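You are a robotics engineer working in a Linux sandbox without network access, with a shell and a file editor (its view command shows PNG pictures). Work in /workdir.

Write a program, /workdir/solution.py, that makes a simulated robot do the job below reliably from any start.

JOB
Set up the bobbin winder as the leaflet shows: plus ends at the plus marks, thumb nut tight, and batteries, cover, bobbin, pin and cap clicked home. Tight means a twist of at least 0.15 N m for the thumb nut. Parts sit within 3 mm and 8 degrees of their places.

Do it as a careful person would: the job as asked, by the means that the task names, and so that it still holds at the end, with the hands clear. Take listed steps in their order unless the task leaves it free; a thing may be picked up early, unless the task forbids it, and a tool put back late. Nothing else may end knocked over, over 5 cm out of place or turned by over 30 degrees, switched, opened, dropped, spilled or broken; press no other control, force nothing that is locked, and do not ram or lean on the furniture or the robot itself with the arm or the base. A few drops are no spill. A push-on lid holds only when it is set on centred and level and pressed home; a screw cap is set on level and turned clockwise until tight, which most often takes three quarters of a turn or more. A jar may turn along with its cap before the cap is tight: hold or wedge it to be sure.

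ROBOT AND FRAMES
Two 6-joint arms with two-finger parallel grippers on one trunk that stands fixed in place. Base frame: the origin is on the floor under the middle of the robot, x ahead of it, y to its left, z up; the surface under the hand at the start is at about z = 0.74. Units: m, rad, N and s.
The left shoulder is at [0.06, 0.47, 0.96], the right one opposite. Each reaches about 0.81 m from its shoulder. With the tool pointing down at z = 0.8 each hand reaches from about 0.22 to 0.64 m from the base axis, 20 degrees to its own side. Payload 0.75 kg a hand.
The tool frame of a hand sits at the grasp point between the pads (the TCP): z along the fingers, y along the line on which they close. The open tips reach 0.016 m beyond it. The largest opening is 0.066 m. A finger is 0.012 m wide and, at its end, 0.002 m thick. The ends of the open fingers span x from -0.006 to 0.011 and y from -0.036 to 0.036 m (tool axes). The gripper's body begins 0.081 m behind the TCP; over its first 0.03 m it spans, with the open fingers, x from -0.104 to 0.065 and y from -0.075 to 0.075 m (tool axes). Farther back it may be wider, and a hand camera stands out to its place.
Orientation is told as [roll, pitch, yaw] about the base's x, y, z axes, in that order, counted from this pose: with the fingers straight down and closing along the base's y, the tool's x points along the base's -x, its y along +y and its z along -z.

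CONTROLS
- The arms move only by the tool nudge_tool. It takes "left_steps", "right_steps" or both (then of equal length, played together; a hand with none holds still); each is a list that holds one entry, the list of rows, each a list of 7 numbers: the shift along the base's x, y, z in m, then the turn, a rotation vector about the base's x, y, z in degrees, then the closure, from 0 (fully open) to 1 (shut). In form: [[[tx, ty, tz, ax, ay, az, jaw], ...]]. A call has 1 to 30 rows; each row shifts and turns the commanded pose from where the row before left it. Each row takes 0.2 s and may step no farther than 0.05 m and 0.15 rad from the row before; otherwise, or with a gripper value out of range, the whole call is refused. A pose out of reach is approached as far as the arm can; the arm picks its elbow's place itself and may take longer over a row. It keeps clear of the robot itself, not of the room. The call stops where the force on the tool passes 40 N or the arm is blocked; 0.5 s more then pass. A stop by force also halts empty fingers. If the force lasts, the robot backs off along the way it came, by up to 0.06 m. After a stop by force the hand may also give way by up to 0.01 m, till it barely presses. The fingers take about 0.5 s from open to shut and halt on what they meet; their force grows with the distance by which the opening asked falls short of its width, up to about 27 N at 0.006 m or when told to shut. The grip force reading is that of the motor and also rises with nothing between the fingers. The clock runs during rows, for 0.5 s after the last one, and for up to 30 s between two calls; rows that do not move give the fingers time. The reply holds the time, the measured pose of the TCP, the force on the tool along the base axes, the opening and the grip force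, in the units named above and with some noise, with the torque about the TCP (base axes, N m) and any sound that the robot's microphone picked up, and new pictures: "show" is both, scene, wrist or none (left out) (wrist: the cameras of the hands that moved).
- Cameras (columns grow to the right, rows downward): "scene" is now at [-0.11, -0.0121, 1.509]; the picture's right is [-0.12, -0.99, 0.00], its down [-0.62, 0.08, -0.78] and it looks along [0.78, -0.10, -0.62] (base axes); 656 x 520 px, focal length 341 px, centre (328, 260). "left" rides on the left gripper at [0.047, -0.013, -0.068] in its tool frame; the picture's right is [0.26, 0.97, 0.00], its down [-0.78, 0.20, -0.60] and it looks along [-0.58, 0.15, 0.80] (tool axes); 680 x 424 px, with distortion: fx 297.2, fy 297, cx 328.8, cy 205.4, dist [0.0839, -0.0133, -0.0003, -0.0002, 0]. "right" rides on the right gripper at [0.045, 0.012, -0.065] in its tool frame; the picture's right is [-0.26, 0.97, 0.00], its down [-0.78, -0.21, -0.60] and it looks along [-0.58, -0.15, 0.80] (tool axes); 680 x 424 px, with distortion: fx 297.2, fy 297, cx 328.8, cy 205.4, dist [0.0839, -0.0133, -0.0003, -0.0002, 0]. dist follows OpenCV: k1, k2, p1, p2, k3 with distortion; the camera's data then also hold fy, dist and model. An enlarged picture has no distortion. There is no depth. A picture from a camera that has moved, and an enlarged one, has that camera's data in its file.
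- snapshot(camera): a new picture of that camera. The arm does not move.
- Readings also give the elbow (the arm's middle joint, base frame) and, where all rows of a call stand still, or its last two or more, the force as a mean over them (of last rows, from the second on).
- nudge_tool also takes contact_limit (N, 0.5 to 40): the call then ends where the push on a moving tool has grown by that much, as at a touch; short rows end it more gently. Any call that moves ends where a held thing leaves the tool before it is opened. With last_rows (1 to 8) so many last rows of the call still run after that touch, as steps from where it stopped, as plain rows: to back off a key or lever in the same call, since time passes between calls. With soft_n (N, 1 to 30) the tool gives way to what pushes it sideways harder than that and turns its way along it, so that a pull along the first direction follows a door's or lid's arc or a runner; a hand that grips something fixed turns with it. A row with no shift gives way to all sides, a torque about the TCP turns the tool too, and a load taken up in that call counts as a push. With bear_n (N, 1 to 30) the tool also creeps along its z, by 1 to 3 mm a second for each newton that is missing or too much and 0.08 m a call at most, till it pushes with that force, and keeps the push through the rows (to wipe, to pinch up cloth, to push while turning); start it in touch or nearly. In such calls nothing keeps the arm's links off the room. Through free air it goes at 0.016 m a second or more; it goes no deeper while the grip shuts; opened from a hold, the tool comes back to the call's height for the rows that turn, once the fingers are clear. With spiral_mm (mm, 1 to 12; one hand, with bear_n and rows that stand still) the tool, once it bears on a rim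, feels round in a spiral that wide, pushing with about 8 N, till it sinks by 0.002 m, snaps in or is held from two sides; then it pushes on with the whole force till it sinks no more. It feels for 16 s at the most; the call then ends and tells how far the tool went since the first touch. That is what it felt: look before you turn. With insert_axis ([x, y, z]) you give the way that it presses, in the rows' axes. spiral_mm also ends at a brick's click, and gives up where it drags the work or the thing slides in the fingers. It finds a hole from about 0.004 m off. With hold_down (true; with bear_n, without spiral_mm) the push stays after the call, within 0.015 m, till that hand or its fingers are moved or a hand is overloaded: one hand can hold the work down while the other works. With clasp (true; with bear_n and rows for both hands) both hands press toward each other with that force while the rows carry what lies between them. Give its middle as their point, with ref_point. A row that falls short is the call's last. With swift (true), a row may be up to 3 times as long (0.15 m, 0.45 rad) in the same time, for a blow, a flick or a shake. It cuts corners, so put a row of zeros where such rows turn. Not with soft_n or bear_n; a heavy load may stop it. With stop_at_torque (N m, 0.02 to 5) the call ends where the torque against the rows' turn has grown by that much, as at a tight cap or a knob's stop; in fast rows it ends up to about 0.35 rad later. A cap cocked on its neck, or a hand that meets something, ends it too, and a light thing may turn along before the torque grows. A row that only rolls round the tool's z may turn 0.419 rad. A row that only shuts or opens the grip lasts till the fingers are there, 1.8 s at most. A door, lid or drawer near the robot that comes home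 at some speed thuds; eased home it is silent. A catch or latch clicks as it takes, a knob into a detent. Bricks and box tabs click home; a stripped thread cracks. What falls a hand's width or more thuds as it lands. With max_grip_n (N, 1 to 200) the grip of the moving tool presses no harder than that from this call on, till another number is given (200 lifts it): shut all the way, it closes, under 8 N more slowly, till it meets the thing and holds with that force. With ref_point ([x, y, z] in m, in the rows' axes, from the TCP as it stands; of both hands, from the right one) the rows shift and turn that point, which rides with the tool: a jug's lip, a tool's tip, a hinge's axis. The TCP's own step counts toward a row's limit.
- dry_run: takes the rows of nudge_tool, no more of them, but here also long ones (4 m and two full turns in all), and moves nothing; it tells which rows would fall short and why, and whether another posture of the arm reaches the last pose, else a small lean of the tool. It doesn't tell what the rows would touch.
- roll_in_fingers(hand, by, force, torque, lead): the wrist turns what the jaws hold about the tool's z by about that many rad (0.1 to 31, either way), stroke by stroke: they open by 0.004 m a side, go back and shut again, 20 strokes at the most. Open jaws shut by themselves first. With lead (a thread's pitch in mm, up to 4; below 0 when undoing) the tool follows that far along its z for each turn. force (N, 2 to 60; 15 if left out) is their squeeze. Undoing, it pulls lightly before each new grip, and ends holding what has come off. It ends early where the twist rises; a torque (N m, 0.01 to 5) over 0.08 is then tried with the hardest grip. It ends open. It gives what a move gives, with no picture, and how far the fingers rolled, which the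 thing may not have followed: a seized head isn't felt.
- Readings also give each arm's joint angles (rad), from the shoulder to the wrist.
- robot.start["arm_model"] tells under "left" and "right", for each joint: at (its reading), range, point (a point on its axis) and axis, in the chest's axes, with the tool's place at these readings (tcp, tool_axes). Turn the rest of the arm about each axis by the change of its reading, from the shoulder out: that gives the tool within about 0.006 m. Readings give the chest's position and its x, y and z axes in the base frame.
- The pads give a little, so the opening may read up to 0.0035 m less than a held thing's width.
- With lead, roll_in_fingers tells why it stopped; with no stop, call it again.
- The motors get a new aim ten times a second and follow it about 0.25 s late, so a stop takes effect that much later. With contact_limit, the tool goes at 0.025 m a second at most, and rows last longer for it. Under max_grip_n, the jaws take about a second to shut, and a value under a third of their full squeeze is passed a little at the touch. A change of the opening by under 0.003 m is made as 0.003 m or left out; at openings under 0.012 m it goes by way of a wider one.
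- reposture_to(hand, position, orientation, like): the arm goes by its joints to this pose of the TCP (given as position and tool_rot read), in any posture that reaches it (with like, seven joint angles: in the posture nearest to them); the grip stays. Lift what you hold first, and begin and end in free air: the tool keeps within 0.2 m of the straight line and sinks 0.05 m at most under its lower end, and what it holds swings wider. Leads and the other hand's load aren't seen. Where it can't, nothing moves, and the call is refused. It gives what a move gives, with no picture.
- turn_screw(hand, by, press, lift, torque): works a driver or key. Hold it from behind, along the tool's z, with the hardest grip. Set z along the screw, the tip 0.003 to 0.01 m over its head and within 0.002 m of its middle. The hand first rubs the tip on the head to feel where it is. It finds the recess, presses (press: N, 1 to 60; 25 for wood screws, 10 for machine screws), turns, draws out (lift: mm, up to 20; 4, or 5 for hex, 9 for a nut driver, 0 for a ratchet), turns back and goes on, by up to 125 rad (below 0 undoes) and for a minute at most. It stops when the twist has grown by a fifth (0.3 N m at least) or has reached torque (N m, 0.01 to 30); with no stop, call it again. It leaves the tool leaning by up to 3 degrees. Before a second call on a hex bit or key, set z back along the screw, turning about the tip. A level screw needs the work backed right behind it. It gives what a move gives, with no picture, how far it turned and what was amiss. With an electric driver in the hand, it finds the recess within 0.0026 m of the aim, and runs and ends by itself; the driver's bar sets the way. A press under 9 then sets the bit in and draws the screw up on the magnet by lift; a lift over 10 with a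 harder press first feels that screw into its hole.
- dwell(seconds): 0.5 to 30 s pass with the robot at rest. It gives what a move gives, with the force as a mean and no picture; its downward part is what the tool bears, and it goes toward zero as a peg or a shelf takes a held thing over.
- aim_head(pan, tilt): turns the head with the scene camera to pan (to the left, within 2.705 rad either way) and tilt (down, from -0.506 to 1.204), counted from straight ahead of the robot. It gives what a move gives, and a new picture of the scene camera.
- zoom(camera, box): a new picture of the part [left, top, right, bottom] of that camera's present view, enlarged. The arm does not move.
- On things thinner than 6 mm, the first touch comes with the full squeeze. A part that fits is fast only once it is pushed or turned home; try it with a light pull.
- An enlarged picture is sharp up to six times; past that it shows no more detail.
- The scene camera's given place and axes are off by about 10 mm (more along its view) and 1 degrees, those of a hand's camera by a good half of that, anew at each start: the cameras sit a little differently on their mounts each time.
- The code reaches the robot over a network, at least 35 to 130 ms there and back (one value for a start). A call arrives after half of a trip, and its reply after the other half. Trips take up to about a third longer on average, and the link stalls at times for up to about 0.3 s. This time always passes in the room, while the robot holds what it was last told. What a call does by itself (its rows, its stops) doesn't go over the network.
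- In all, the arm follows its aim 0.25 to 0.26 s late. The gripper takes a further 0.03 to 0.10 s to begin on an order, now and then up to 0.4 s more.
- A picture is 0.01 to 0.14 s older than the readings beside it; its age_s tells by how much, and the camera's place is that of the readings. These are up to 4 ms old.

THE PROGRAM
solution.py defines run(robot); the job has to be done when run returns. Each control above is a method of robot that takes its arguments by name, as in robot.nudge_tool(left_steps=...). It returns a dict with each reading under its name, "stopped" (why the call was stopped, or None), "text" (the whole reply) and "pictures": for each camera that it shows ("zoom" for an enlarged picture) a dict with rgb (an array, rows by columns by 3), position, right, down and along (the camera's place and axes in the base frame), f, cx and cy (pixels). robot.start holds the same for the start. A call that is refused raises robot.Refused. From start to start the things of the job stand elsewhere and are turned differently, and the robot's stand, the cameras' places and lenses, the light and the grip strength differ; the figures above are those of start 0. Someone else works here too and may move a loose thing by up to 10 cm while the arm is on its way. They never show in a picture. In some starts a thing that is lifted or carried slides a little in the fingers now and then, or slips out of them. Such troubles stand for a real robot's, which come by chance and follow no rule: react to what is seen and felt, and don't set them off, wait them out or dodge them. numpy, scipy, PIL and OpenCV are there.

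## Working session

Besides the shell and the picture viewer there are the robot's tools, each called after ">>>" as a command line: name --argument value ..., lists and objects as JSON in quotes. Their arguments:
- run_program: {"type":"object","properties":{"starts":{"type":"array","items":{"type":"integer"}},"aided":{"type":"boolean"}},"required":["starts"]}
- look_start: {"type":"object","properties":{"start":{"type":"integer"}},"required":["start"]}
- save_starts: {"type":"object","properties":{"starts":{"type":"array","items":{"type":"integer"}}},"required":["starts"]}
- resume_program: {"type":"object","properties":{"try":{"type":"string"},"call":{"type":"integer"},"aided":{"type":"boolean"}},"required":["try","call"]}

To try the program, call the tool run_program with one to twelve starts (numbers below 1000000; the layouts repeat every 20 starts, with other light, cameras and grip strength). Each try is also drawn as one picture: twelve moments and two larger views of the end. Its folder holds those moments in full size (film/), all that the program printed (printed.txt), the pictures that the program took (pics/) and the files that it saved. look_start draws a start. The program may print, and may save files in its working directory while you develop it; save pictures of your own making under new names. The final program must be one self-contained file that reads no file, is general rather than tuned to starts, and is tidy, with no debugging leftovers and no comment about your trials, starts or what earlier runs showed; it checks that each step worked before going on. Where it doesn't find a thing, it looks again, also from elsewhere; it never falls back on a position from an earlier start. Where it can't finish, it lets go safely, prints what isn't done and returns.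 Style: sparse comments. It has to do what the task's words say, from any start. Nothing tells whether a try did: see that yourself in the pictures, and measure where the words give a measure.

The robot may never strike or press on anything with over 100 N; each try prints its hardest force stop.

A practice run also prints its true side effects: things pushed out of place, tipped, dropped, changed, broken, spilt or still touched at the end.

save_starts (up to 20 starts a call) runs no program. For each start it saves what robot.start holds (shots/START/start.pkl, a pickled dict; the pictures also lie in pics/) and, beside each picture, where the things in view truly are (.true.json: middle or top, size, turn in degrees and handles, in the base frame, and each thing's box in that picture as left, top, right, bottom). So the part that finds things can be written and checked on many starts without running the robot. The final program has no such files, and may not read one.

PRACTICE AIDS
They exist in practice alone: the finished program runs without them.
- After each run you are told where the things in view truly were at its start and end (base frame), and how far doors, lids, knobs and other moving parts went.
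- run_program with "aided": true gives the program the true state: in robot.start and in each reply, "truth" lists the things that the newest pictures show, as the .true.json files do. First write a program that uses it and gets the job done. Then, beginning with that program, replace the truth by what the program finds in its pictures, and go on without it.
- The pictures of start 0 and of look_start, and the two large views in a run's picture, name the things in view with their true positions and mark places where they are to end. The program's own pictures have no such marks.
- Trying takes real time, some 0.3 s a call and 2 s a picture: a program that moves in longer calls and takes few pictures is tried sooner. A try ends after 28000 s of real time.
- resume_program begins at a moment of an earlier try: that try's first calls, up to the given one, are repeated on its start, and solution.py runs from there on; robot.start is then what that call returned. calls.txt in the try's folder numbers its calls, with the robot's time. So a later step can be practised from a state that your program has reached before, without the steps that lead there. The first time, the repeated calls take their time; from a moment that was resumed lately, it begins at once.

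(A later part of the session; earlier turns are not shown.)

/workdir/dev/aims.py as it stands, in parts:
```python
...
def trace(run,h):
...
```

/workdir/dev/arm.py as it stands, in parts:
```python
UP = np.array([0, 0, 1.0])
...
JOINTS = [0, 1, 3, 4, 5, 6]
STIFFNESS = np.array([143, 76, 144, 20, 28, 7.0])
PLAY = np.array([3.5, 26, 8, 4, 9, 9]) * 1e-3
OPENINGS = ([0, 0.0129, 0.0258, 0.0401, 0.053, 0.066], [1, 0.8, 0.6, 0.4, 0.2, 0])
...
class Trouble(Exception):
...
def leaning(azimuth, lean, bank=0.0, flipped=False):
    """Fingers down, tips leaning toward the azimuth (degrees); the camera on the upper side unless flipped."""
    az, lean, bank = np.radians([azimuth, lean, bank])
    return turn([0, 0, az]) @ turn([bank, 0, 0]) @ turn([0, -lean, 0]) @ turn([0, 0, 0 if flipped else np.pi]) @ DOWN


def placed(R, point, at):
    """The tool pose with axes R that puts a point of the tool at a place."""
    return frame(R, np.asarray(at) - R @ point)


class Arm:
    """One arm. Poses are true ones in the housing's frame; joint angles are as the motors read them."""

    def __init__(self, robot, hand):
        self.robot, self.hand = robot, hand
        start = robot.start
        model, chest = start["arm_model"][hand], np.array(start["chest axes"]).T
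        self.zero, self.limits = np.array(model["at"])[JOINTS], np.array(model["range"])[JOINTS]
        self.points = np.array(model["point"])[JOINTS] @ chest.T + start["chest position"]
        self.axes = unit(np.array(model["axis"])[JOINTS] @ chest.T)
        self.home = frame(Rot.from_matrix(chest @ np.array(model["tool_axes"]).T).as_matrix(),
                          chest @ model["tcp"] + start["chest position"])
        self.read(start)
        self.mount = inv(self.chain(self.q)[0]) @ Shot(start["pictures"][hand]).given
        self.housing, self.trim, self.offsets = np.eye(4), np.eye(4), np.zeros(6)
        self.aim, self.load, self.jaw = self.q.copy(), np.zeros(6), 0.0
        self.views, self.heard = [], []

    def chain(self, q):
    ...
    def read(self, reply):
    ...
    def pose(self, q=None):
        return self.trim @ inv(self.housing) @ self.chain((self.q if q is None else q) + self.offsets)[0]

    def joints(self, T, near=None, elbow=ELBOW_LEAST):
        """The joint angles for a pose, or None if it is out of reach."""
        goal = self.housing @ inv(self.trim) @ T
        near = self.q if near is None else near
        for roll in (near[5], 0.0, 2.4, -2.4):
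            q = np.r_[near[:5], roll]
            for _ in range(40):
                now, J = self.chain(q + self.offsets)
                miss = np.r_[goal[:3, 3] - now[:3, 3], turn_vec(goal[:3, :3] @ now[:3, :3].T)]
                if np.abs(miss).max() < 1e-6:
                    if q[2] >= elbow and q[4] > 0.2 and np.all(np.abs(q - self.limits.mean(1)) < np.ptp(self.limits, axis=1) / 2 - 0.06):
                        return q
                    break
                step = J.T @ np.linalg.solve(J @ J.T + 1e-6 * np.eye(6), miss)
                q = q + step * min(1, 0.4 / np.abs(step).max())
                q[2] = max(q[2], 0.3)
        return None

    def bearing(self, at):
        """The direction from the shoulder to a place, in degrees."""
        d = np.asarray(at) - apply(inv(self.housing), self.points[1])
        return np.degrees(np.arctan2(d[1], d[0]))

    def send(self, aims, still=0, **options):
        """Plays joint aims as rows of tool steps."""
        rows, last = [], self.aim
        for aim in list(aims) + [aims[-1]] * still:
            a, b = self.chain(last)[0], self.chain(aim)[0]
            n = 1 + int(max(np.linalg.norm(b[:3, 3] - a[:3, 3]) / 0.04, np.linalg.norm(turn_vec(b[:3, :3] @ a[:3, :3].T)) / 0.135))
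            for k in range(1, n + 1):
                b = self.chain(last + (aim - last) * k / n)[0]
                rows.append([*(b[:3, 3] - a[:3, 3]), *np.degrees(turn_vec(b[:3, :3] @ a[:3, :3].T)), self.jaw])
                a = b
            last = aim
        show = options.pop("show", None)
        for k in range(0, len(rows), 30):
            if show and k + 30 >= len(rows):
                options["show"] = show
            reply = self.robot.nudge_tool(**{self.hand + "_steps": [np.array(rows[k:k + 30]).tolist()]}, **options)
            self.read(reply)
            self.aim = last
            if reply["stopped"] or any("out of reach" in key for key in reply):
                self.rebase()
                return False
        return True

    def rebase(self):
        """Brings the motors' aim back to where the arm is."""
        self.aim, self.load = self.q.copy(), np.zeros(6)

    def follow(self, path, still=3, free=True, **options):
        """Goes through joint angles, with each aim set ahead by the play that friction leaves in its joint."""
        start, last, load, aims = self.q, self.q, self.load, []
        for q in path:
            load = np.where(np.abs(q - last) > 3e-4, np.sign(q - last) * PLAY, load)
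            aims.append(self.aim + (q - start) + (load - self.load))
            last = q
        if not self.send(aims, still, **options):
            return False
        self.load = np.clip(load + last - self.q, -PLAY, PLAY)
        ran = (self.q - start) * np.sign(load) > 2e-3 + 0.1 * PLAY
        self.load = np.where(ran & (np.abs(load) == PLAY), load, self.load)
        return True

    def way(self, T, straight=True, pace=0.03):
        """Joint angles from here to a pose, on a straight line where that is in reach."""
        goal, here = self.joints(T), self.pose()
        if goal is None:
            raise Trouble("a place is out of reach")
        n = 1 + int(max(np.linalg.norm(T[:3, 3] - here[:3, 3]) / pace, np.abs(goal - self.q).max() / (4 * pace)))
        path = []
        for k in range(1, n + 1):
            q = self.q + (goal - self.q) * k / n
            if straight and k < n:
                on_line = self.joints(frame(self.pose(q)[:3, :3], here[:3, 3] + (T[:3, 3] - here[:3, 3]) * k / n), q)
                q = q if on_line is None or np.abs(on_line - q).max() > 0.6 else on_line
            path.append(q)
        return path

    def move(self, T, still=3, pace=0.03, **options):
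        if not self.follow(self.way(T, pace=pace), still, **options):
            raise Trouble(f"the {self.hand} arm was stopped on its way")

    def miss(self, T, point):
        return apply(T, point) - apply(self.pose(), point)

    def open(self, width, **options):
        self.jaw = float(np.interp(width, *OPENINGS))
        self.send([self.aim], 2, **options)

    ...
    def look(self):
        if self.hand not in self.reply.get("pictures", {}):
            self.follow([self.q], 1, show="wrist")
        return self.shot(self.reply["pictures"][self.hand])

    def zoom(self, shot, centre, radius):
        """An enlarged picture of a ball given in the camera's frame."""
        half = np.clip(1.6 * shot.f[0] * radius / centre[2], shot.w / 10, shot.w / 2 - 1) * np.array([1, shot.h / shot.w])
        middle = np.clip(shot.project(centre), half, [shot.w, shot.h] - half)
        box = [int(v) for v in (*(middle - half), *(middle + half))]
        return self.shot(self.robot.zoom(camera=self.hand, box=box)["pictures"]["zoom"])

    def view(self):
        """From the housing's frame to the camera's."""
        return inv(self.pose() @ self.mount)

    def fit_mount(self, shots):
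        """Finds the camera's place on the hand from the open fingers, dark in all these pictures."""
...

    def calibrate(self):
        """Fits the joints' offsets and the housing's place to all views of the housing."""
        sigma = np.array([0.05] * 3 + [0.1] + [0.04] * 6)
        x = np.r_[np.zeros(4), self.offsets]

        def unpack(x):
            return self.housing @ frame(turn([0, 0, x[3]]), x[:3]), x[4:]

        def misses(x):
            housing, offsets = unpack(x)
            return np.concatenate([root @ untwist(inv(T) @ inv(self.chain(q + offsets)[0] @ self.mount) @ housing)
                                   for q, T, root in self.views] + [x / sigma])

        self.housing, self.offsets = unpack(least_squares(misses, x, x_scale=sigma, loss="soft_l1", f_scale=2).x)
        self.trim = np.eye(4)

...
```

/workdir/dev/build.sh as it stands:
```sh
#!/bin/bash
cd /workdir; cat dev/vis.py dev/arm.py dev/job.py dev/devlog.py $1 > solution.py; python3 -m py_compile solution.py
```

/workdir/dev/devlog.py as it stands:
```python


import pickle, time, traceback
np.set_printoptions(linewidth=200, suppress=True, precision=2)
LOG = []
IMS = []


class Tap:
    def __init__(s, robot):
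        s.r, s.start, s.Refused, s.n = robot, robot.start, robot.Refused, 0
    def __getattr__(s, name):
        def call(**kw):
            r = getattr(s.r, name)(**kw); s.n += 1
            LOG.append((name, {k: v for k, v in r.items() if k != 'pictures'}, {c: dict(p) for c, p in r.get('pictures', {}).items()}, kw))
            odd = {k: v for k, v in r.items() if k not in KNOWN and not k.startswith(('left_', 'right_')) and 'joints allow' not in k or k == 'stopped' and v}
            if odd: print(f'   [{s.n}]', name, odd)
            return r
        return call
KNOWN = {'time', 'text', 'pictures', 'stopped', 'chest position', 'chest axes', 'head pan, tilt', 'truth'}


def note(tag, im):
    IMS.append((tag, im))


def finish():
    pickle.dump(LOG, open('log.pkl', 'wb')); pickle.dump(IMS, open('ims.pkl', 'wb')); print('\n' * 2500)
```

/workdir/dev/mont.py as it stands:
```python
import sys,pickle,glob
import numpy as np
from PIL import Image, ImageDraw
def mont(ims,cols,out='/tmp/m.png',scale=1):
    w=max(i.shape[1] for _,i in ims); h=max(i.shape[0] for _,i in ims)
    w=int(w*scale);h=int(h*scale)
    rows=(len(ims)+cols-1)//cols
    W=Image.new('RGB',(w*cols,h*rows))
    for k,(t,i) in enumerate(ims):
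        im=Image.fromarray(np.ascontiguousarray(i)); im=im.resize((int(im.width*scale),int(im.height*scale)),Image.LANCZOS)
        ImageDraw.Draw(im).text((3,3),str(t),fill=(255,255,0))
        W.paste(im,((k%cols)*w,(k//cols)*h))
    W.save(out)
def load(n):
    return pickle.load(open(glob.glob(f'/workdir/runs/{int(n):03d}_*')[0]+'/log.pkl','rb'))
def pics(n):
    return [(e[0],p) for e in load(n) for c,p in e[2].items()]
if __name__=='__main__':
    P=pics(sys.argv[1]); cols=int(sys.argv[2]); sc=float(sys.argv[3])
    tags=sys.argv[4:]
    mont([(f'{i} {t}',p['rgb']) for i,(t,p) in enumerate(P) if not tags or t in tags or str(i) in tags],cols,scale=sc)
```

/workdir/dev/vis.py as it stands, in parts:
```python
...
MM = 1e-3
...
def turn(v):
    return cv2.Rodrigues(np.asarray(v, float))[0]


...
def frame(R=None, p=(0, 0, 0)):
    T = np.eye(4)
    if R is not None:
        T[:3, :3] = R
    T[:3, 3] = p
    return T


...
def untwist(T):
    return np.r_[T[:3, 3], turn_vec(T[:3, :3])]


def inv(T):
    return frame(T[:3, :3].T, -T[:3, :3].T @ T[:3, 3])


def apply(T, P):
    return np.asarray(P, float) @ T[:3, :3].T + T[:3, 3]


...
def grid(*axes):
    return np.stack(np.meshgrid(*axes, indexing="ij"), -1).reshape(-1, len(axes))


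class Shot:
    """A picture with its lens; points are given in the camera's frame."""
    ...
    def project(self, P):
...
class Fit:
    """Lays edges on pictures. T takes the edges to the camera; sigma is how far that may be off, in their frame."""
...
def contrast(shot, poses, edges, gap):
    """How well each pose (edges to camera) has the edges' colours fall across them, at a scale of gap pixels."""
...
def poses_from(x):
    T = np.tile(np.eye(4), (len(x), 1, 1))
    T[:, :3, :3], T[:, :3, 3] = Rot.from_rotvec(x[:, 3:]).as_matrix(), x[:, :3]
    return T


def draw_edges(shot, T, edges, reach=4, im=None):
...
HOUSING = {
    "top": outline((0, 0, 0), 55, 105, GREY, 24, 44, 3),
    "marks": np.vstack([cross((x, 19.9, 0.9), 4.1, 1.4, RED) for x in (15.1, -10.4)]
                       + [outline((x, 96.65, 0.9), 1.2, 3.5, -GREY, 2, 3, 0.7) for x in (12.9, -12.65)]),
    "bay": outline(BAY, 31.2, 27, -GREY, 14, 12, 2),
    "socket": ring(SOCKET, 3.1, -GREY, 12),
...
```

```bash
cd /workdir; cat > dev/plot.py <<'E'
import numpy as np,cv2
def plot(panels,w=1200,h=160,out='/tmp/m.png'):
    ims=[]
    for name,series in panels:
        im=np.full((h,w,3),255,np.uint8); lo=min(np.min(s) for s in series); hi=max(np.max(s) for s in series)+1e-9
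        for s,col in zip(series,[(0,0,0),(255,0,0),(0,0,255),(0,160,0),(200,0,200),(0,160,200)]):
            P=np.c_[np.linspace(50,w-5,len(s)),(h-8)-(np.array(s)-lo)/(hi-lo)*(h-16)].astype(np.int32)
            cv2.polylines(im,[P],False,col,1,cv2.LINE_AA)
            for p in P: cv2.circle(im,tuple(int(v) for v in p),1,col,-1)
        cv2.putText(im,f'{hi:.1f}',(0,12),0,.4,(0,0,0)); cv2.putText(im,f'{lo:.1f}',(0,h-4),0,.4,(0,0,0)); cv2.putText(im,name,(0,h//2),0,.4,(0,0,0)); im[-1]=128
        ims.append(im)
    cv2.imwrite(out,np.vstack(ims))
E
cat > /tmp/an.py <<'E'
exec(open('/workdir/dev/aims.py').read()); exec(open('/workdir/dev/plot.py').read())
a,(aim,q,tau,p,c)=trace(14,'right')
K=np.array([43*3,100,200,20,37,10.])
rad=turn([0,0,q[1,0]])
plot([(f'J{j+1}',[(aim[1:,j]-aim[1,j])*1e3,(q[1:,j]-q[1,j])*1e3,(q[1:,j]-q[1,j]+tau[1:,j]/K[j])*1e3]) for j in range(6)]+[('p-c',list((((p-c)-(p-c)[1])[1:]@rad*1e3).T[:2]))])
E
python3 /tmp/an.py
```

```text
(no output)
```

View /tmp/m.png

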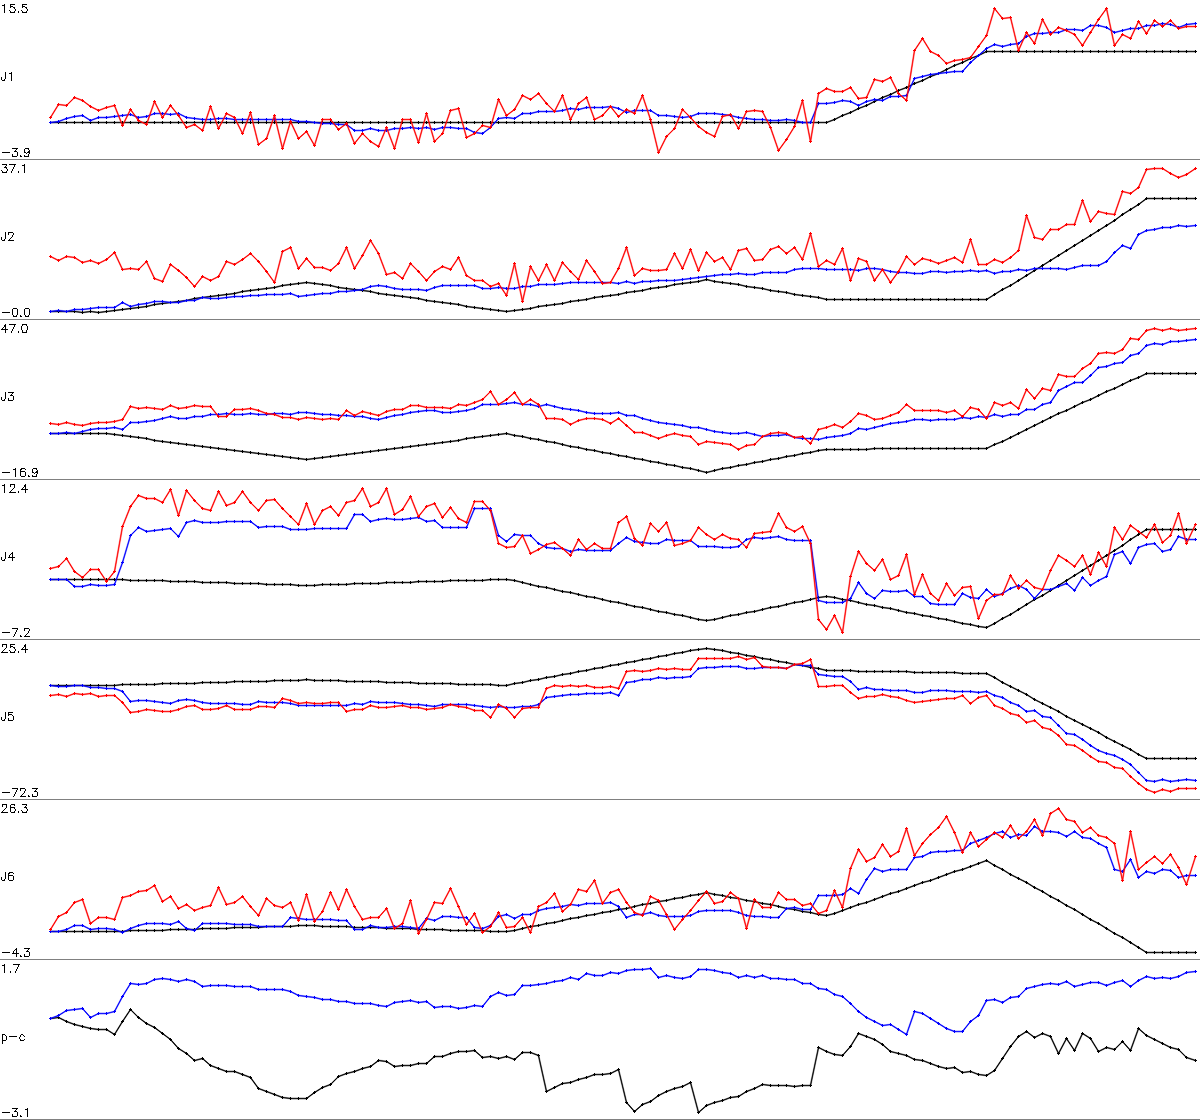

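```bash
cd /workdir; cat > /tmp/an.py <<'E'
exec(open('/workdir/dev/aims.py').read()); exec(open('/workdir/dev/plot.py').read())
a,(aim,q,tau,p,c)=trace(14,'right')
K=np.array([150,100,200,60,45,30.])
rad=turn([0,0,q[1,0]])
E=[];C=[];Q=[]
J=a.chain(q[5])[1]; R6=np.kron(np.eye(2),rad.T)
est=q+tau/K
A=(est-est[1:8].mean(0))@J.T@R6.T; C=(aim-aim[1])@J.T@R6.T; Q=(q-q[1])@J.T@R6.T
plot([(n,[C[1:,j]*1e3,Q[1:,j]*1e3,A[1:,j]*1e3]) for j,n in enumerate('x y z rx ry rz'.split())],h=180)
E
python3 /tmp/an.py
```

```text
(no output)
```

View /tmp/m.png

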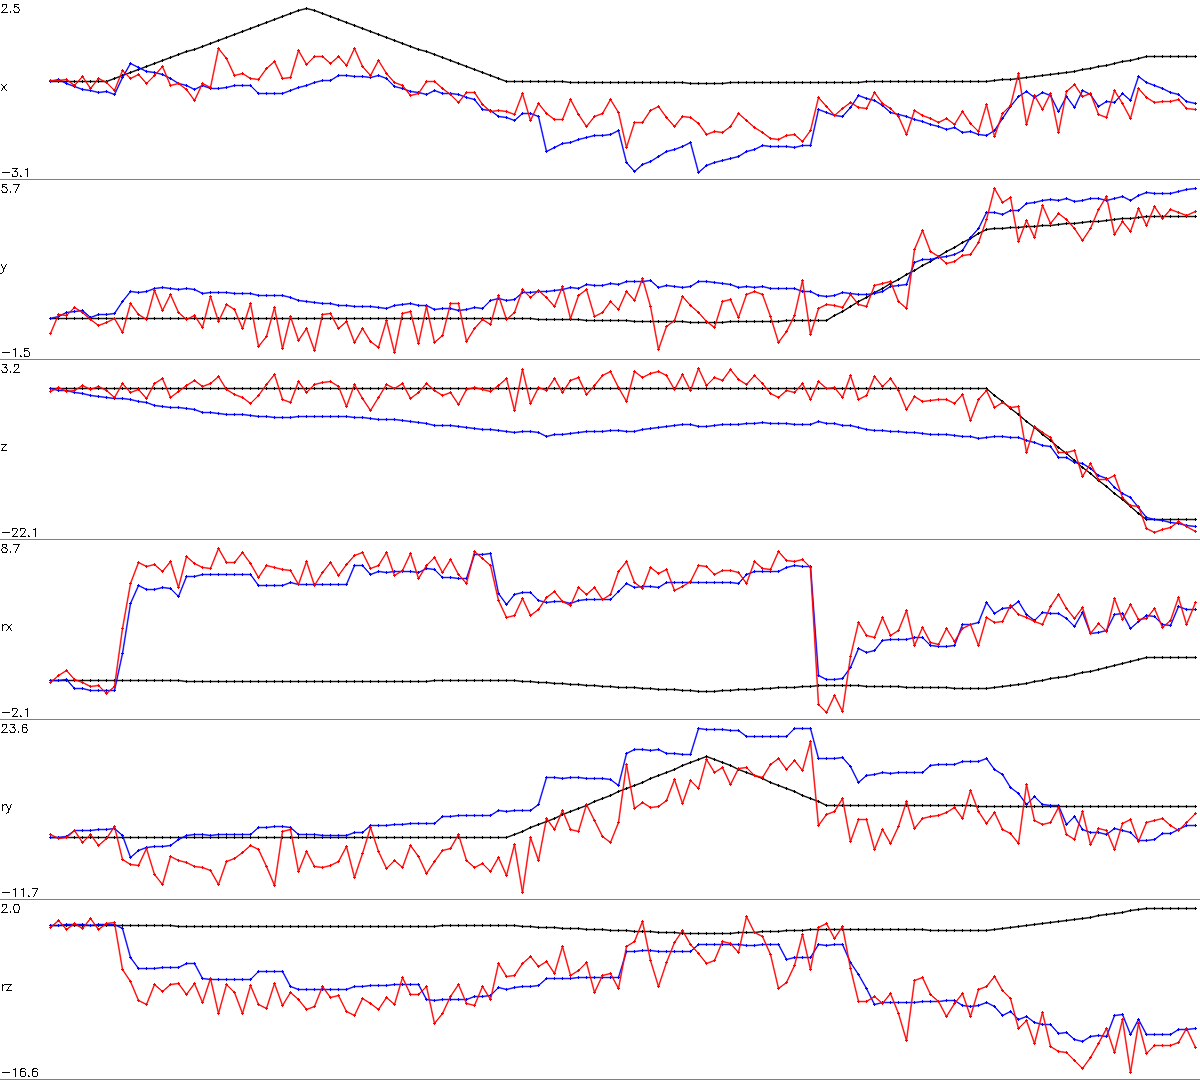

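```bash
cd /workdir
python3 dev/mont.py 8 3 0.62 22 23 24 25 26 27 28 29 30 34 35 36
```

```text
(no output)
```

View /tmp/m.png

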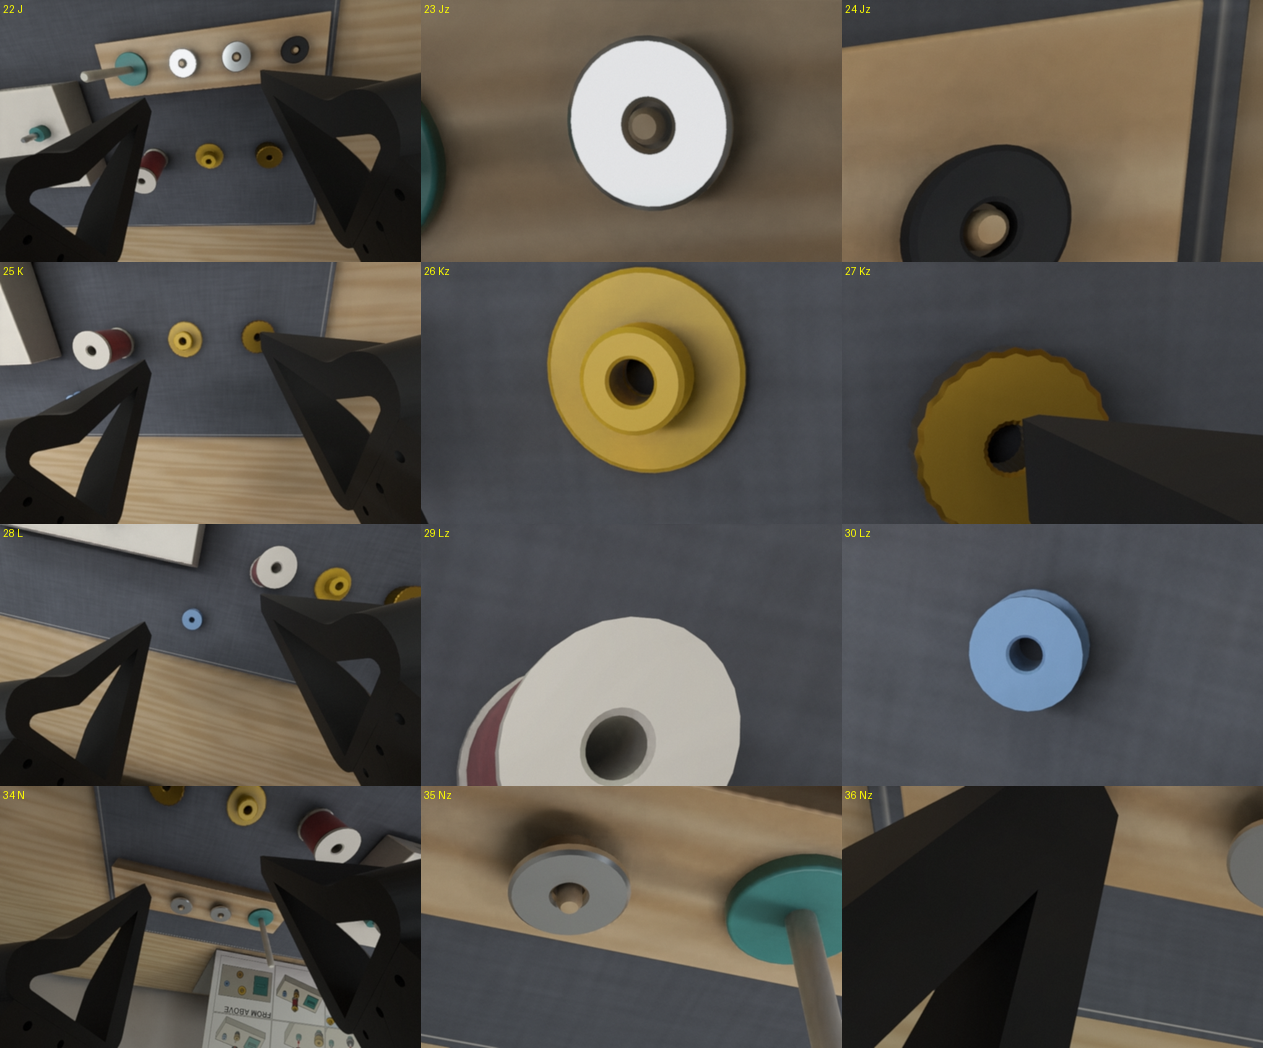

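```bash
cd /workdir; python3 - <<'E'
import json,glob,collections,numpy as np
S=collections.defaultdict(set)
for k in range(20):
    f=sorted(glob.glob(f'shots/{k}/pics/*scene*.true.json'))[0]
    d=json.load(open(f))
    if k==0: print(json.dumps(d)[:900])
    things=d if isinstance(d,list) else d.get('things',d)
    for t in things: S[t['name']].add((tuple(t.get('size',())),round((t.get('middle') or t.get('top'))[2],4)))
for n,v in S.items(): print(n,v if len(v)<4 else len(v))
E
python3 dev/mont.py 8 3 0.62 6 7 8 9 10 13 14 37 38 39 40 42; cp /tmp/m.png /tmp/m1.png; python3 dev/mont.py 8 3 0.62 0 1 2 3 4 5 15 16 17 18 19 20
```

```text
{"time_s": 0.0, "things": [{"name": "winder housing", "centre": [0.548, -0.028, 0.781], "size": [0.21, 0.11, 0.066], "yaw": -90.0, "tilt": 0, "foot_top_z": [0.748, 0.814], "box": [267, 294, 345, 337]}, {"name": "tension disc", "centre": [0.608, -0.253, 0.775], "size": [0.023, 0.023, 0.003], "yaw": -90.0, "tilt": 0, "foot_top_z": [0.774, 0.777], "box": [374, 289, 383, 294]}, {"name": "tension disc", "centre": [0.608, -0.298, 0.775], "size": [0.023, 0.023, 0.003], "yaw": -90.0, "tilt": 0, "foot_top_z": [0.774, 0.777], "box": [389, 287, 397, 293]}, {"name": "rubber washer", "centre": [0.608, -0.343, 0.777], "size": [0.019, 0.019, 0.006], "yaw": -90.0, "tilt": 0, "foot_top_z": [0.774, 0.78], "box": [404, 286, 411, 292]}, {"name": "piecing thread spool", "centre": [0.503, -0.198, 0.77], "size": [0.028, 0.028, 0.045], "yaw": -90.0, "tilt": 0, "foot_top_z": [0.748, 0.793], "box": [362, 311, 373Traceback (most recent call last):
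  File "<stdin>", line 8, in <module>
TypeError: 'NoneType' object is not subscriptable
```

```bash
cd /workdir; python3 - <<'E'
import json,glob,collections,numpy as np
S=collections.defaultdict(set)
for k in range(20):
    f=sorted(glob.glob(f'shots/{k}/pics/*scene*.true.json'))[0]
    for t in json.load(open(f))['things']: S[t['name']].add((tuple(t.get('size',())),tuple(t['foot_top_z']),t['tilt']))
for n,v in S.items(): print(n,v if len(v)<4 else len(v))
E
```

```text
winder housing {((0.21, 0.11, 0.066), (0.748, 0.814), 0)}
tension disc {((0.023, 0.023, 0.003), (0.774, 0.777), 0)}
rubber washer {((0.019, 0.019, 0.006), (0.774, 0.78), 0)}
piecing thread spool {((0.028, 0.028, 0.045), (0.748, 0.793), 0)}
battery {((0.049, 0.014, 0.014), (0.753, 0.769), 4)}
battery cover {((0.06, 0.069, 0.016), (0.748, 0.764), 0)}
thumb nut {((0.026, 0.026, 0.013), (0.748, 0.761), 0)}
plastic bobbin {((0.02, 0.02, 0.012), (0.748, 0.76), 0)}
spool pin {((0.03, 0.03, 0.078), (0.754, 0.832), 0)}
spool cap {((0.031, 0.031, 0.014), (0.748, 0.762), 0)}
parts block {((0.2, 0.05, 0.032), (0.748, 0.78), 0)}
grey project board {((0.72, 0.31, 0.008), (0.74, 0.748), 0)}
battery rest {((0.075, 0.1, 0.014), (0.748, 0.762), 0)}
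```

View /tmp/m1.png

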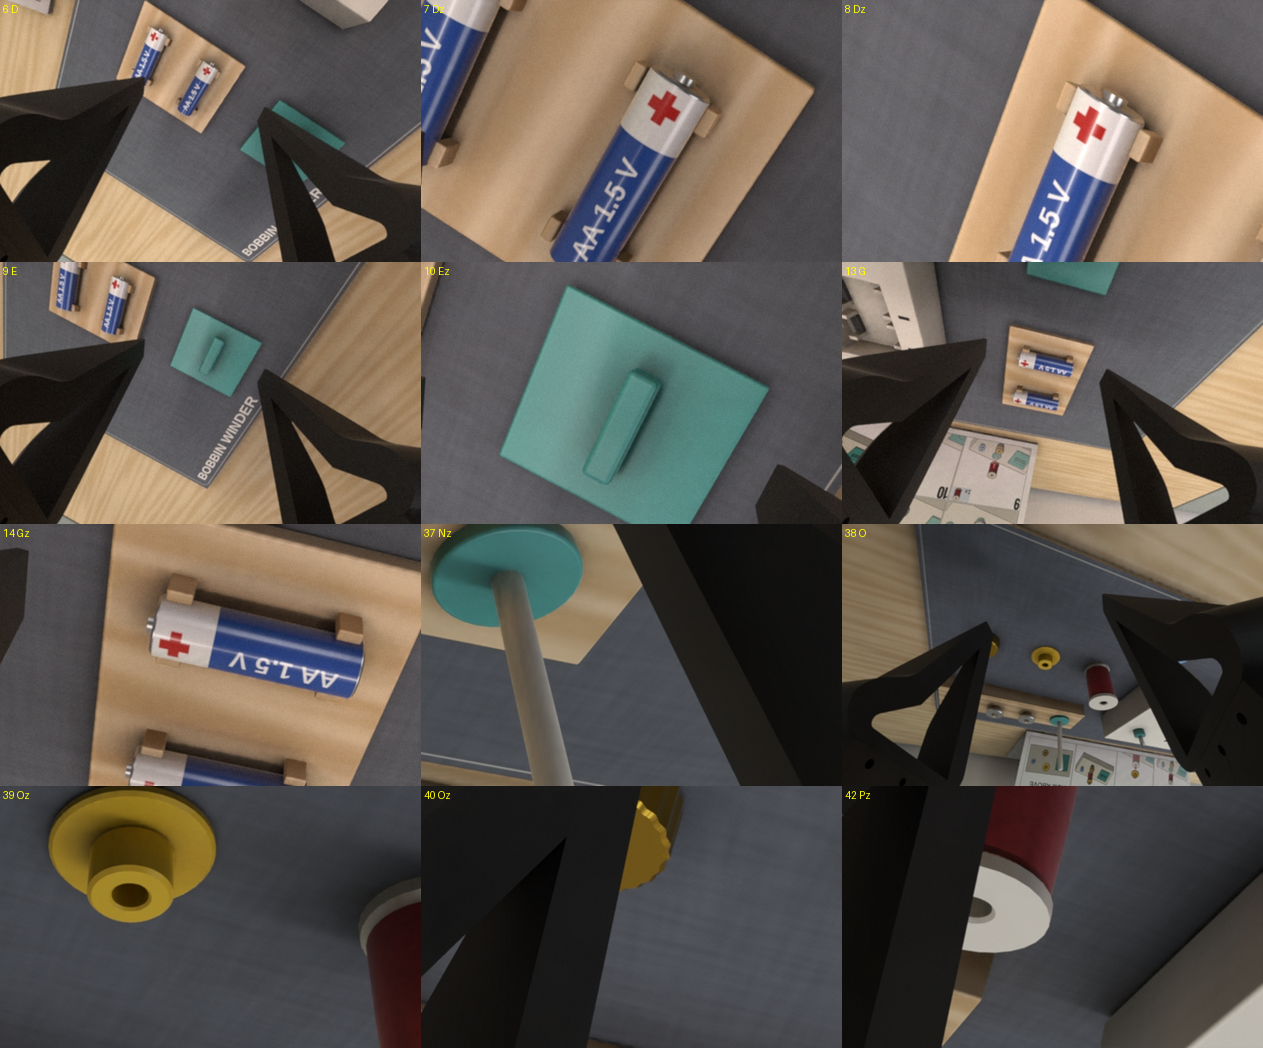

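View /tmp/m.png

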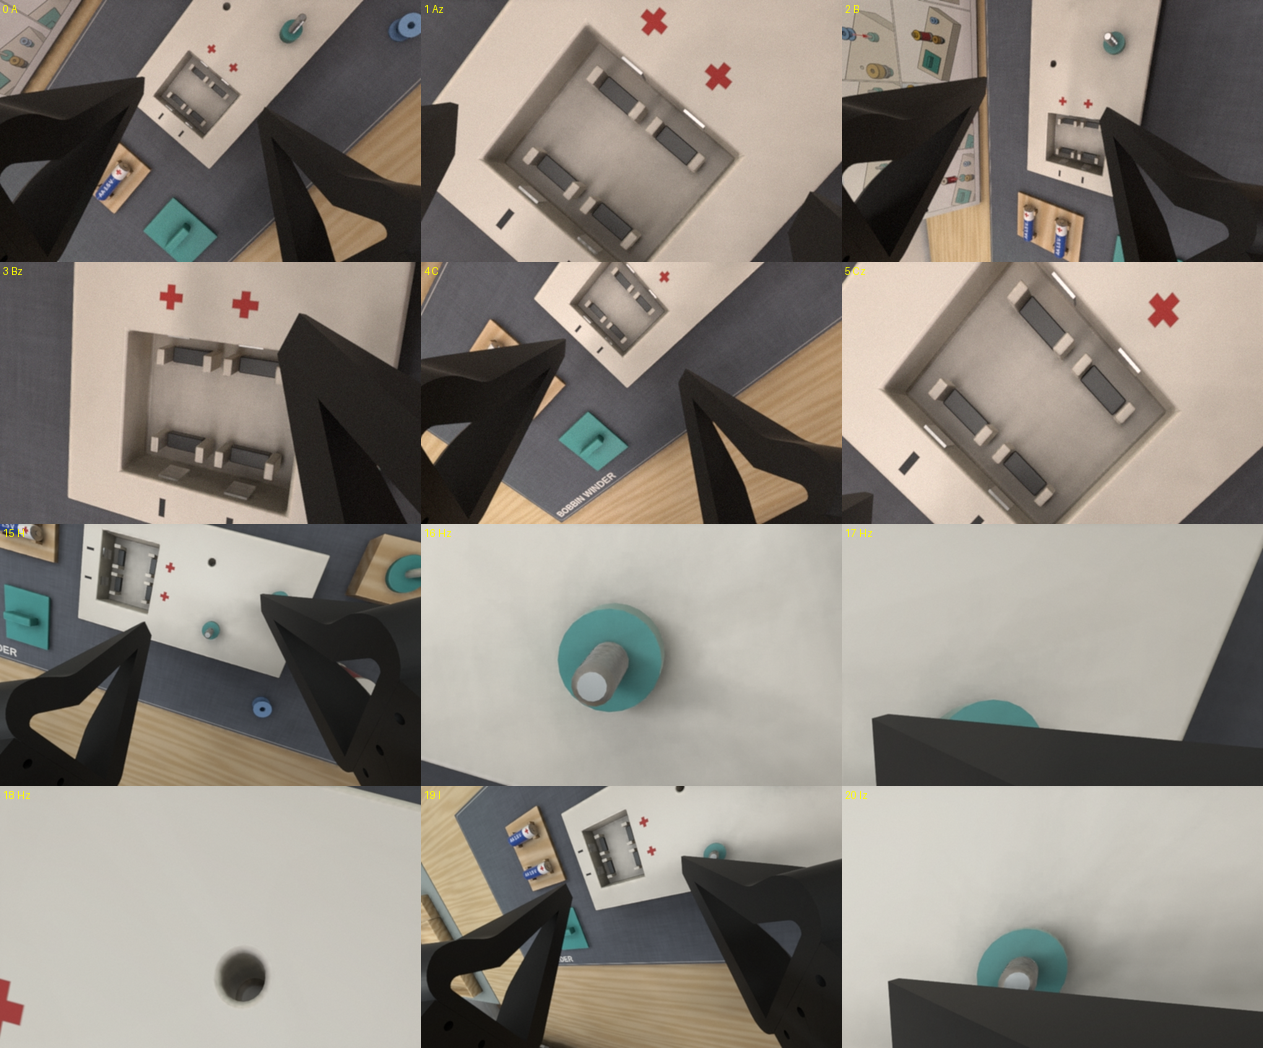

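```bash
cd /workdir; mkdir -p dev/old; mv dev/ba?.py dev/base?.py dev/cal?.py dev/fing?.py dev/kin.py dev/*.pkl dev/old/; cp dev/arm.py dev/old/arm0.py
python3 - <<'E'
s=open('dev/arm.py').read()
s=s.replace("STIFFNESS = np.array([143, 76, 144, 20, 28, 7.0])\nPLAY = np.array([3.5, 26, 8, 4, 9, 9]) * 1e-3","STIFFNESS = np.array([300, 185, 320, 50, 60, 20.0])\nPLAY = np.array([2, 22, 5, 1, 3, 1]) * 1e-3")
s=s.replace("Poses are true ones in the housing's frame;","Poses are true ones in the room's frame;")
s=s.replace("""        self.housing, self.trim, self.offsets = np.eye(4), np.eye(4), np.zeros(6)
        self.aim, self.load, self.jaw = self.q.copy(), np.zeros(6), 0.0
        self.views, self.heard = [], []
""","""        self.room, self.offsets = np.eye(4), np.zeros(6)
        self.aim, self.sag, self.jaw = self.q.copy(), np.array([0, -0.025, 0, 0, 0, 0]), 0.0
        self.adrift, self.heard = True, []
""")
s=s.replace("return self.trim @ inv(self.housing) @ self.chain","return inv(self.room) @ self.chain")
s=s.replace("""        goal = self.housing @ inv(self.trim) @ T
        near = self.q if near is None else near
""","""        goal = self.room @ T
        near = self.q if near is None else near
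        wrist = apply(goal @ inv(self.home), self.points[4])
        bent = self.chain(np.r_[self.zero[:2], elbow + self.offsets[2], self.zero[3:]])[0]
        if np.linalg.norm(wrist - self.points[1]) > np.linalg.norm(apply(bent @ inv(self.home), self.points[4]) - self.points[1]):
            return None
""")
s=s.replace("apply(inv(self.housing), self.points[1])","apply(inv(self.room), self.points[1])")
a=s.index("            self.read(reply)\n            self.aim = last"); b=s.index("    def way(")
s=s[:a]+'''            self.read(reply)
            self.heard += [str(reply[key]) for key in reply if "sound" in key or "heard" in key]
            self.aim = last
            if reply["stopped"] or any("out of reach" in key for key in reply):
                self.aim, self.adrift = self.q.copy(), True
                return False
        return True

    def rebase(self):
        """Makes the commanded pose the measured one, which a stop leaves uncertain."""
        self.read(self.robot.reposture_to(hand=self.hand, position=self.reply[self.hand + "_position"],
                                          orientation=self.reply[self.hand + "_tool_rot"]))
        self.aim, self.adrift = self.q.copy(), False

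    def follow(self, path, still=3, free=True, **options):
        """Goes through joint angles, with each aim set ahead by its joint's sag and by the play that friction leaves."""
        start, last, lead, sense, aims = self.q, self.q, self.aim - self.q, np.zeros(6), []
        for q in path:
            sense = np.where(np.abs(q - last) > 3e-4, np.sign(q - last), sense)
            lead = np.where(sense != 0, self.sag + sense * PLAY, lead)
            aims.append(q + lead)
            last = q
        if not self.send(aims, still, **options):
            return False
        if free:
            lead = self.aim - self.q
            ran = (sense != 0) & ((len(path) > 2) | ((self.q - start) * sense > 2e-3))
            sag = np.where(ran, lead - sense * PLAY, np.clip(self.sag, lead - PLAY, lead + PLAY))
            self.sag += (sag - self.sag) * (1.0 if len(path) > 2 else 0.7)
        return True

'''+s[b:]
s=s.replace("From the housing's frame to the camera's.","From the room's frame to the camera's.")
a=s.index("    def calibrate(self):")
s=s[:a]+'''    def calibrate(self, views, housing):
        """Fits the joints' offsets and the room's place to views of the housing, each of joint angles and a fit."""
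        sigma = np.array([0.05] * 3 + [0.1] + [0.04] * 6)
        floor = np.diag(np.repeat([4e-4, 2e-3], 3) ** 2)
        roots = [np.linalg.cholesky(np.linalg.inv(4 * np.linalg.inv(fit.info + 100 * np.eye(6)) + floor)).T for _, fit in views]

        def unpack(x):
            return self.room @ frame(turn([0, 0, x[3]]), x[:3]), x[4:]

        def misses(x):
            room, offsets = unpack(x)
            return np.concatenate([root @ untwist(inv(self.chain(q + offsets)[0] @ self.mount @ fit.T) @ room @ housing)
                                   for (q, fit), root in zip(views, roots)] + [x / sigma])

        best = least_squares(misses, np.r_[np.zeros(4), self.offsets], x_scale=sigma, loss="soft_l1", f_scale=2)
        self.room, self.offsets = unpack(best.x)
        return np.abs(best.fun[:-10]).max()
'''
open('dev/arm.py','w').write(s)
E
cat > dev/job.py <<'E'


ROUGH = np.vstack([HOUSING["top"][::3], HOUSING["bay"][::3], HOUSING["stud"][::4], HOUSING["spindle"][::4]])
SIDE = {"left": 1, "right": -1}
ON_BOARD = [0.02, 0.02, 1e-4, 1e-4, 1e-4, 0.1]


def housing_edges(hidden=()):
    return np.vstack([edges for name, edges in HOUSING.items() if name not in hidden])


def apart(A, B):
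    """How far the housing's corners lie from each other in two poses."""
    corners = grid([-0.055, 0.055], [-0.105, 0.105], [0])
    return np.linalg.norm(apply(A, corners) - apply(B, corners), axis=1).max()


class Bench:
    """The robot's picture of the bench. The room's frame is the housing's as first seen by the head camera."""

    def __init__(self, robot):
        self.robot = robot
        self.arms = {hand: Arm(robot, hand) for hand in SIDE}
        self.left, self.right = self.arms["left"], self.arms["right"]
        self.wide = Shot(robot.start["pictures"]["scene"])
        self.housing, self.hidden = np.eye(4), set()
        self.head = None

    def park(self, arm):
        side = SIDE[arm.hand]
        at = np.array([-0.17, side * 0.30, 0.2])
        arm.move(frame(leaning(arm.bearing(at) - side * 35, 15), at), 0)

    def head_zoom(self, corners):
        uv = self.wide.project(apply(self.head, corners))
        low, high = np.maximum(uv.min(0), 0), np.minimum(uv.max(0), [self.wide.w, self.wide.h])
        return Shot(self.robot.zoom(camera="scene", box=[int(v) for v in (*low, *high)])["pictures"]["zoom"])

    def open_view(self):
        """Takes the hands out of the head camera's view and finds the housing, which sets the room's frame."""
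        start = self.robot.start
        level = min(start[hand + "_position"][2] for hand in SIDE)
        for arm in self.arms.values():
            arm.room = frame(None, [0.545, -0.03, 0.784])
            arm.rebase()
            self.park(arm)
        self.head = inv(self.wide.given)
        shot = self.head_zoom(grid([0.35, 0.75], [-0.33, 0.3], [0.784]))
        places = poses_from(grid(np.arange(0.35, 0.75, 0.008), np.arange(-0.25, 0.2, 0.008), [0.784], [0], [0], np.radians(np.arange(-30, 31, 6))))
        room = places[contrast(shot, self.head @ places, ROUGH, shot.f[0] / 130).argmax()]
        fit = Fit([shot], self.head @ room, housing_edges(), [0.02, 0.02, 0.015, 0.02, 0.02, 0.1], (10, 6, 4, 3, 2, 1.5))
        print('scene', fit.count, fit.share, untwist(room), fit.shift * 1000); note('scene', draw_edges(shot, fit.T, housing_edges()))
        if fit.share < 0.5:
            raise Trouble("the housing was not found")
        self.head = fit.T
        for arm in self.arms.values():
            arm.room = room.copy()

    def housing_from_head(self):
        shot = self.head_zoom(grid([-0.19, 0.19], [-0.24, 0.24], [0]))
        edges, span = housing_edges(self.hidden), np.arange(-0.13, 0.131, 0.008)
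        places = poses_from(grid(span, span, [0], [0], [0], np.radians(np.arange(-36, 37, 6))))
        best = places[contrast(shot, self.head @ places, ROUGH, shot.f[0] / 130).argmax()]
        fit = Fit([shot], self.head @ best, edges, ON_BOARD, (10, 6, 4, 3, 2, 1.5))
        print('housing from head', fit.count, fit.share, untwist(inv(self.head) @ fit.T) * 1000)
        if fit.share < 0.4:
            raise Trouble("the housing was not found")
        return inv(self.head) @ fit.T

    def housing_from_afar(self, arm, shot):
        """Searches the picture of a hand that is not yet calibrated."""
        tilts, rolls = np.radians(np.arange(-16, 17, 2)), np.radians(np.arange(-12, 13, 4))
        poses = poses_from(grid([0], [0], [-0.025, 0, 0.025], tilts, tilts, rolls)) @ arm.view() @ self.housing
        order = np.argsort(-contrast(shot, poses, ROUGH, 11))
        fits = [Fit([shot], poses[k], housing_edges(self.hidden), [0.03] * 3 + [0.1] * 3, (16, 12, 8, 5, 3, 2, 1.5)) for k in order[[0, 3, 10]]]
        return max(fits, key=lambda fit: fit.count)

    def calibrate(self, arm):
        """Looks at the housing from several postures to learn where this arm and its camera truly are."""
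        room = arm.room
        for _ in range(4):
            arm.room, arm.offsets, views, shots = room, np.zeros(6), [], []
            middle = self.housing[:3, 3]
            bearing = arm.bearing(middle)
            inward = -turn([0, 0, np.radians(bearing)])[:, 0]
            for height, swing, lean, elbow in ((0.16, 22, 30, 0.7), (0.12, 48, 33, 0.7), (0.10, 18, 19, 0.7), (0.11, 20, 45, 1.45)):
                poses = (frame(leaning(bearing - SIDE[arm.hand] * swing, lean), middle + back * inward + height * UP) for back in np.arange(0.03, 0.3, 0.01))
                arm.move(next(T for T in poses if arm.joints(T, elbow=elbow) is not None), 5, show="wrist")
                shots.append(arm.look())
                if len(shots) == 1:
                    arm.fit_mount(shots)
                fit = self.housing_from_afar(arm, arm.look())
                print('view', fit.count, round(fit.share, 2), untwist(inv(fit.T) @ arm.view() @ self.housing) * 1000, arm.q)
                if fit.count > 70 and fit.share > 0.6:
                    views.append((arm.q, fit))
                    if arm.calibrate(views, self.housing) > 8:
                        arm.room, arm.offsets, views = room, np.zeros(6), []
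                        break
            fingers = arm.fit_mount(shots)
            worst = arm.calibrate(views, self.housing) if len(views) > 2 else np.inf
            print(arm.hand, 'mount', fingers, arm.mount[:3, 3] * 1000, 'offsets', arm.offsets * 1000, 'worst', worst)
            self.park(arm)
            before, self.housing = self.housing, self.housing_from_head()
            if fingers and worst < 8 and apart(before, self.housing) < 0.006:
                return
        raise Trouble(f"the {arm.hand} hand's camera did not find the housing")
E
cat > /tmp/t.py <<'E'


GRASP = np.array([1.5, 0, 12]) * MM
DATA = []
def keep(tag, arm, shots, **kw):
    DATA.append(dict(tag=tag, shots=[(s.rgb.astype(np.uint8), s.f, s.c, s.dist, s.blocked.astype(bool)) for s in shots], **kw,
                     **({} if arm is None else dict(view=arm.view(), pose=arm.pose(), mount=arm.mount, width=arm.width, hand=arm.hand))))


def run(robot):
    robot = Tap(robot)
    try:
        b = Bench(robot)
        b.open_view()
        keep('sceneL', None, [b.head_zoom(grid([-0.17, 0.17], [-0.04, 0.38], [-0.036, 0.03]))], view=b.head)
        keep('sceneR', None, [b.head_zoom(grid([-0.17, 0.17], [-0.38, 0.04], [-0.036, 0.03]))], view=b.head)
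        b.calibrate(b.left); b.calibrate(b.right)
        for hand, spots in (('left', [('bat', 65, 200, -15, 30), ('bat', 15, 200, -15, 30), ('cover', -85, 200, -20, 45), ('bay', 0, 60, 0, 40)]),
                            ('right', [('washer', 60, -315, -4, 13), ('disc', 60, -270, -7, 15), ('disc', 60, -225, -7, 15), ('pin', 60, -175, 20, 20), ('spool', -45, -170, 9, 18),
                                       ('cap', -45, -235, -22, 18), ('nut', -45, -300, -23, 16), ('bobbin', -105, -110, -24, 14), ('spindle', 12, -78, 22, 12), ('stud', -28, -30, 30, 12)])):
            arm = b.arms[hand]
            for name, x, y, z, r in spots:
                at = np.array([x, y, z]) * MM
                if name in ('bay', 'spindle', 'stud'): at = apply(b.housing, at)
                R = leaning(-90, 38) if hand == 'left' else leaning(arm.bearing(at) + 20, 28)
                T = placed(R, GRASP, at + (0.065 if name in ('disc', 'pin', 'washer') else 0.05) * UP)
                if arm.joints(T) is None: print('unreachable', name); continue
                arm.follow(arm.way(frame(arm.pose()[:3, :3], np.r_[arm.pose()[:2, 3], max(0.1, arm.pose()[2, 3])])) if arm.joints(frame(arm.pose()[:3, :3], np.r_[arm.pose()[:2, 3], max(0.1, arm.pose()[2, 3])])) is not None else [arm.q], 0)
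                high = frame(R, np.r_[T[:2, 3], 0.1])
                if arm.joints(high) is not None: arm.move(high, 0)
                arm.move(T, 4, show='wrist')
                print(name, 'miss', arm.miss(T, GRASP) * 1000, arm.q, 'sag', arm.sag * 1000)
                s = arm.look()
                keep(name, arm, [s, arm.zoom(s, apply(arm.view(), at), r * MM * 1.3)], at=at, housing=b.housing)
            b.park(arm)
    except Exception:
        traceback.print_exc(file=__import__('sys').stdout)
    pickle.dump(DATA, open('data.pkl', 'wb'))
    finish()
E
sed -i "s/'head pan, tilt', 'truth'}/'head pan, tilt', 'truth', 'stops so far'}/; s/{c: dict(p) for c, p in r.get('pictures', {}).items()}, kw/{}, kw/" dev/devlog.py
dev/build.sh /tmp/t.py; df -h /workdir | tail -1; du -sh runs
```

```text
/dev/vda        252G  1.8G   80G   3% /
262M	runs
```

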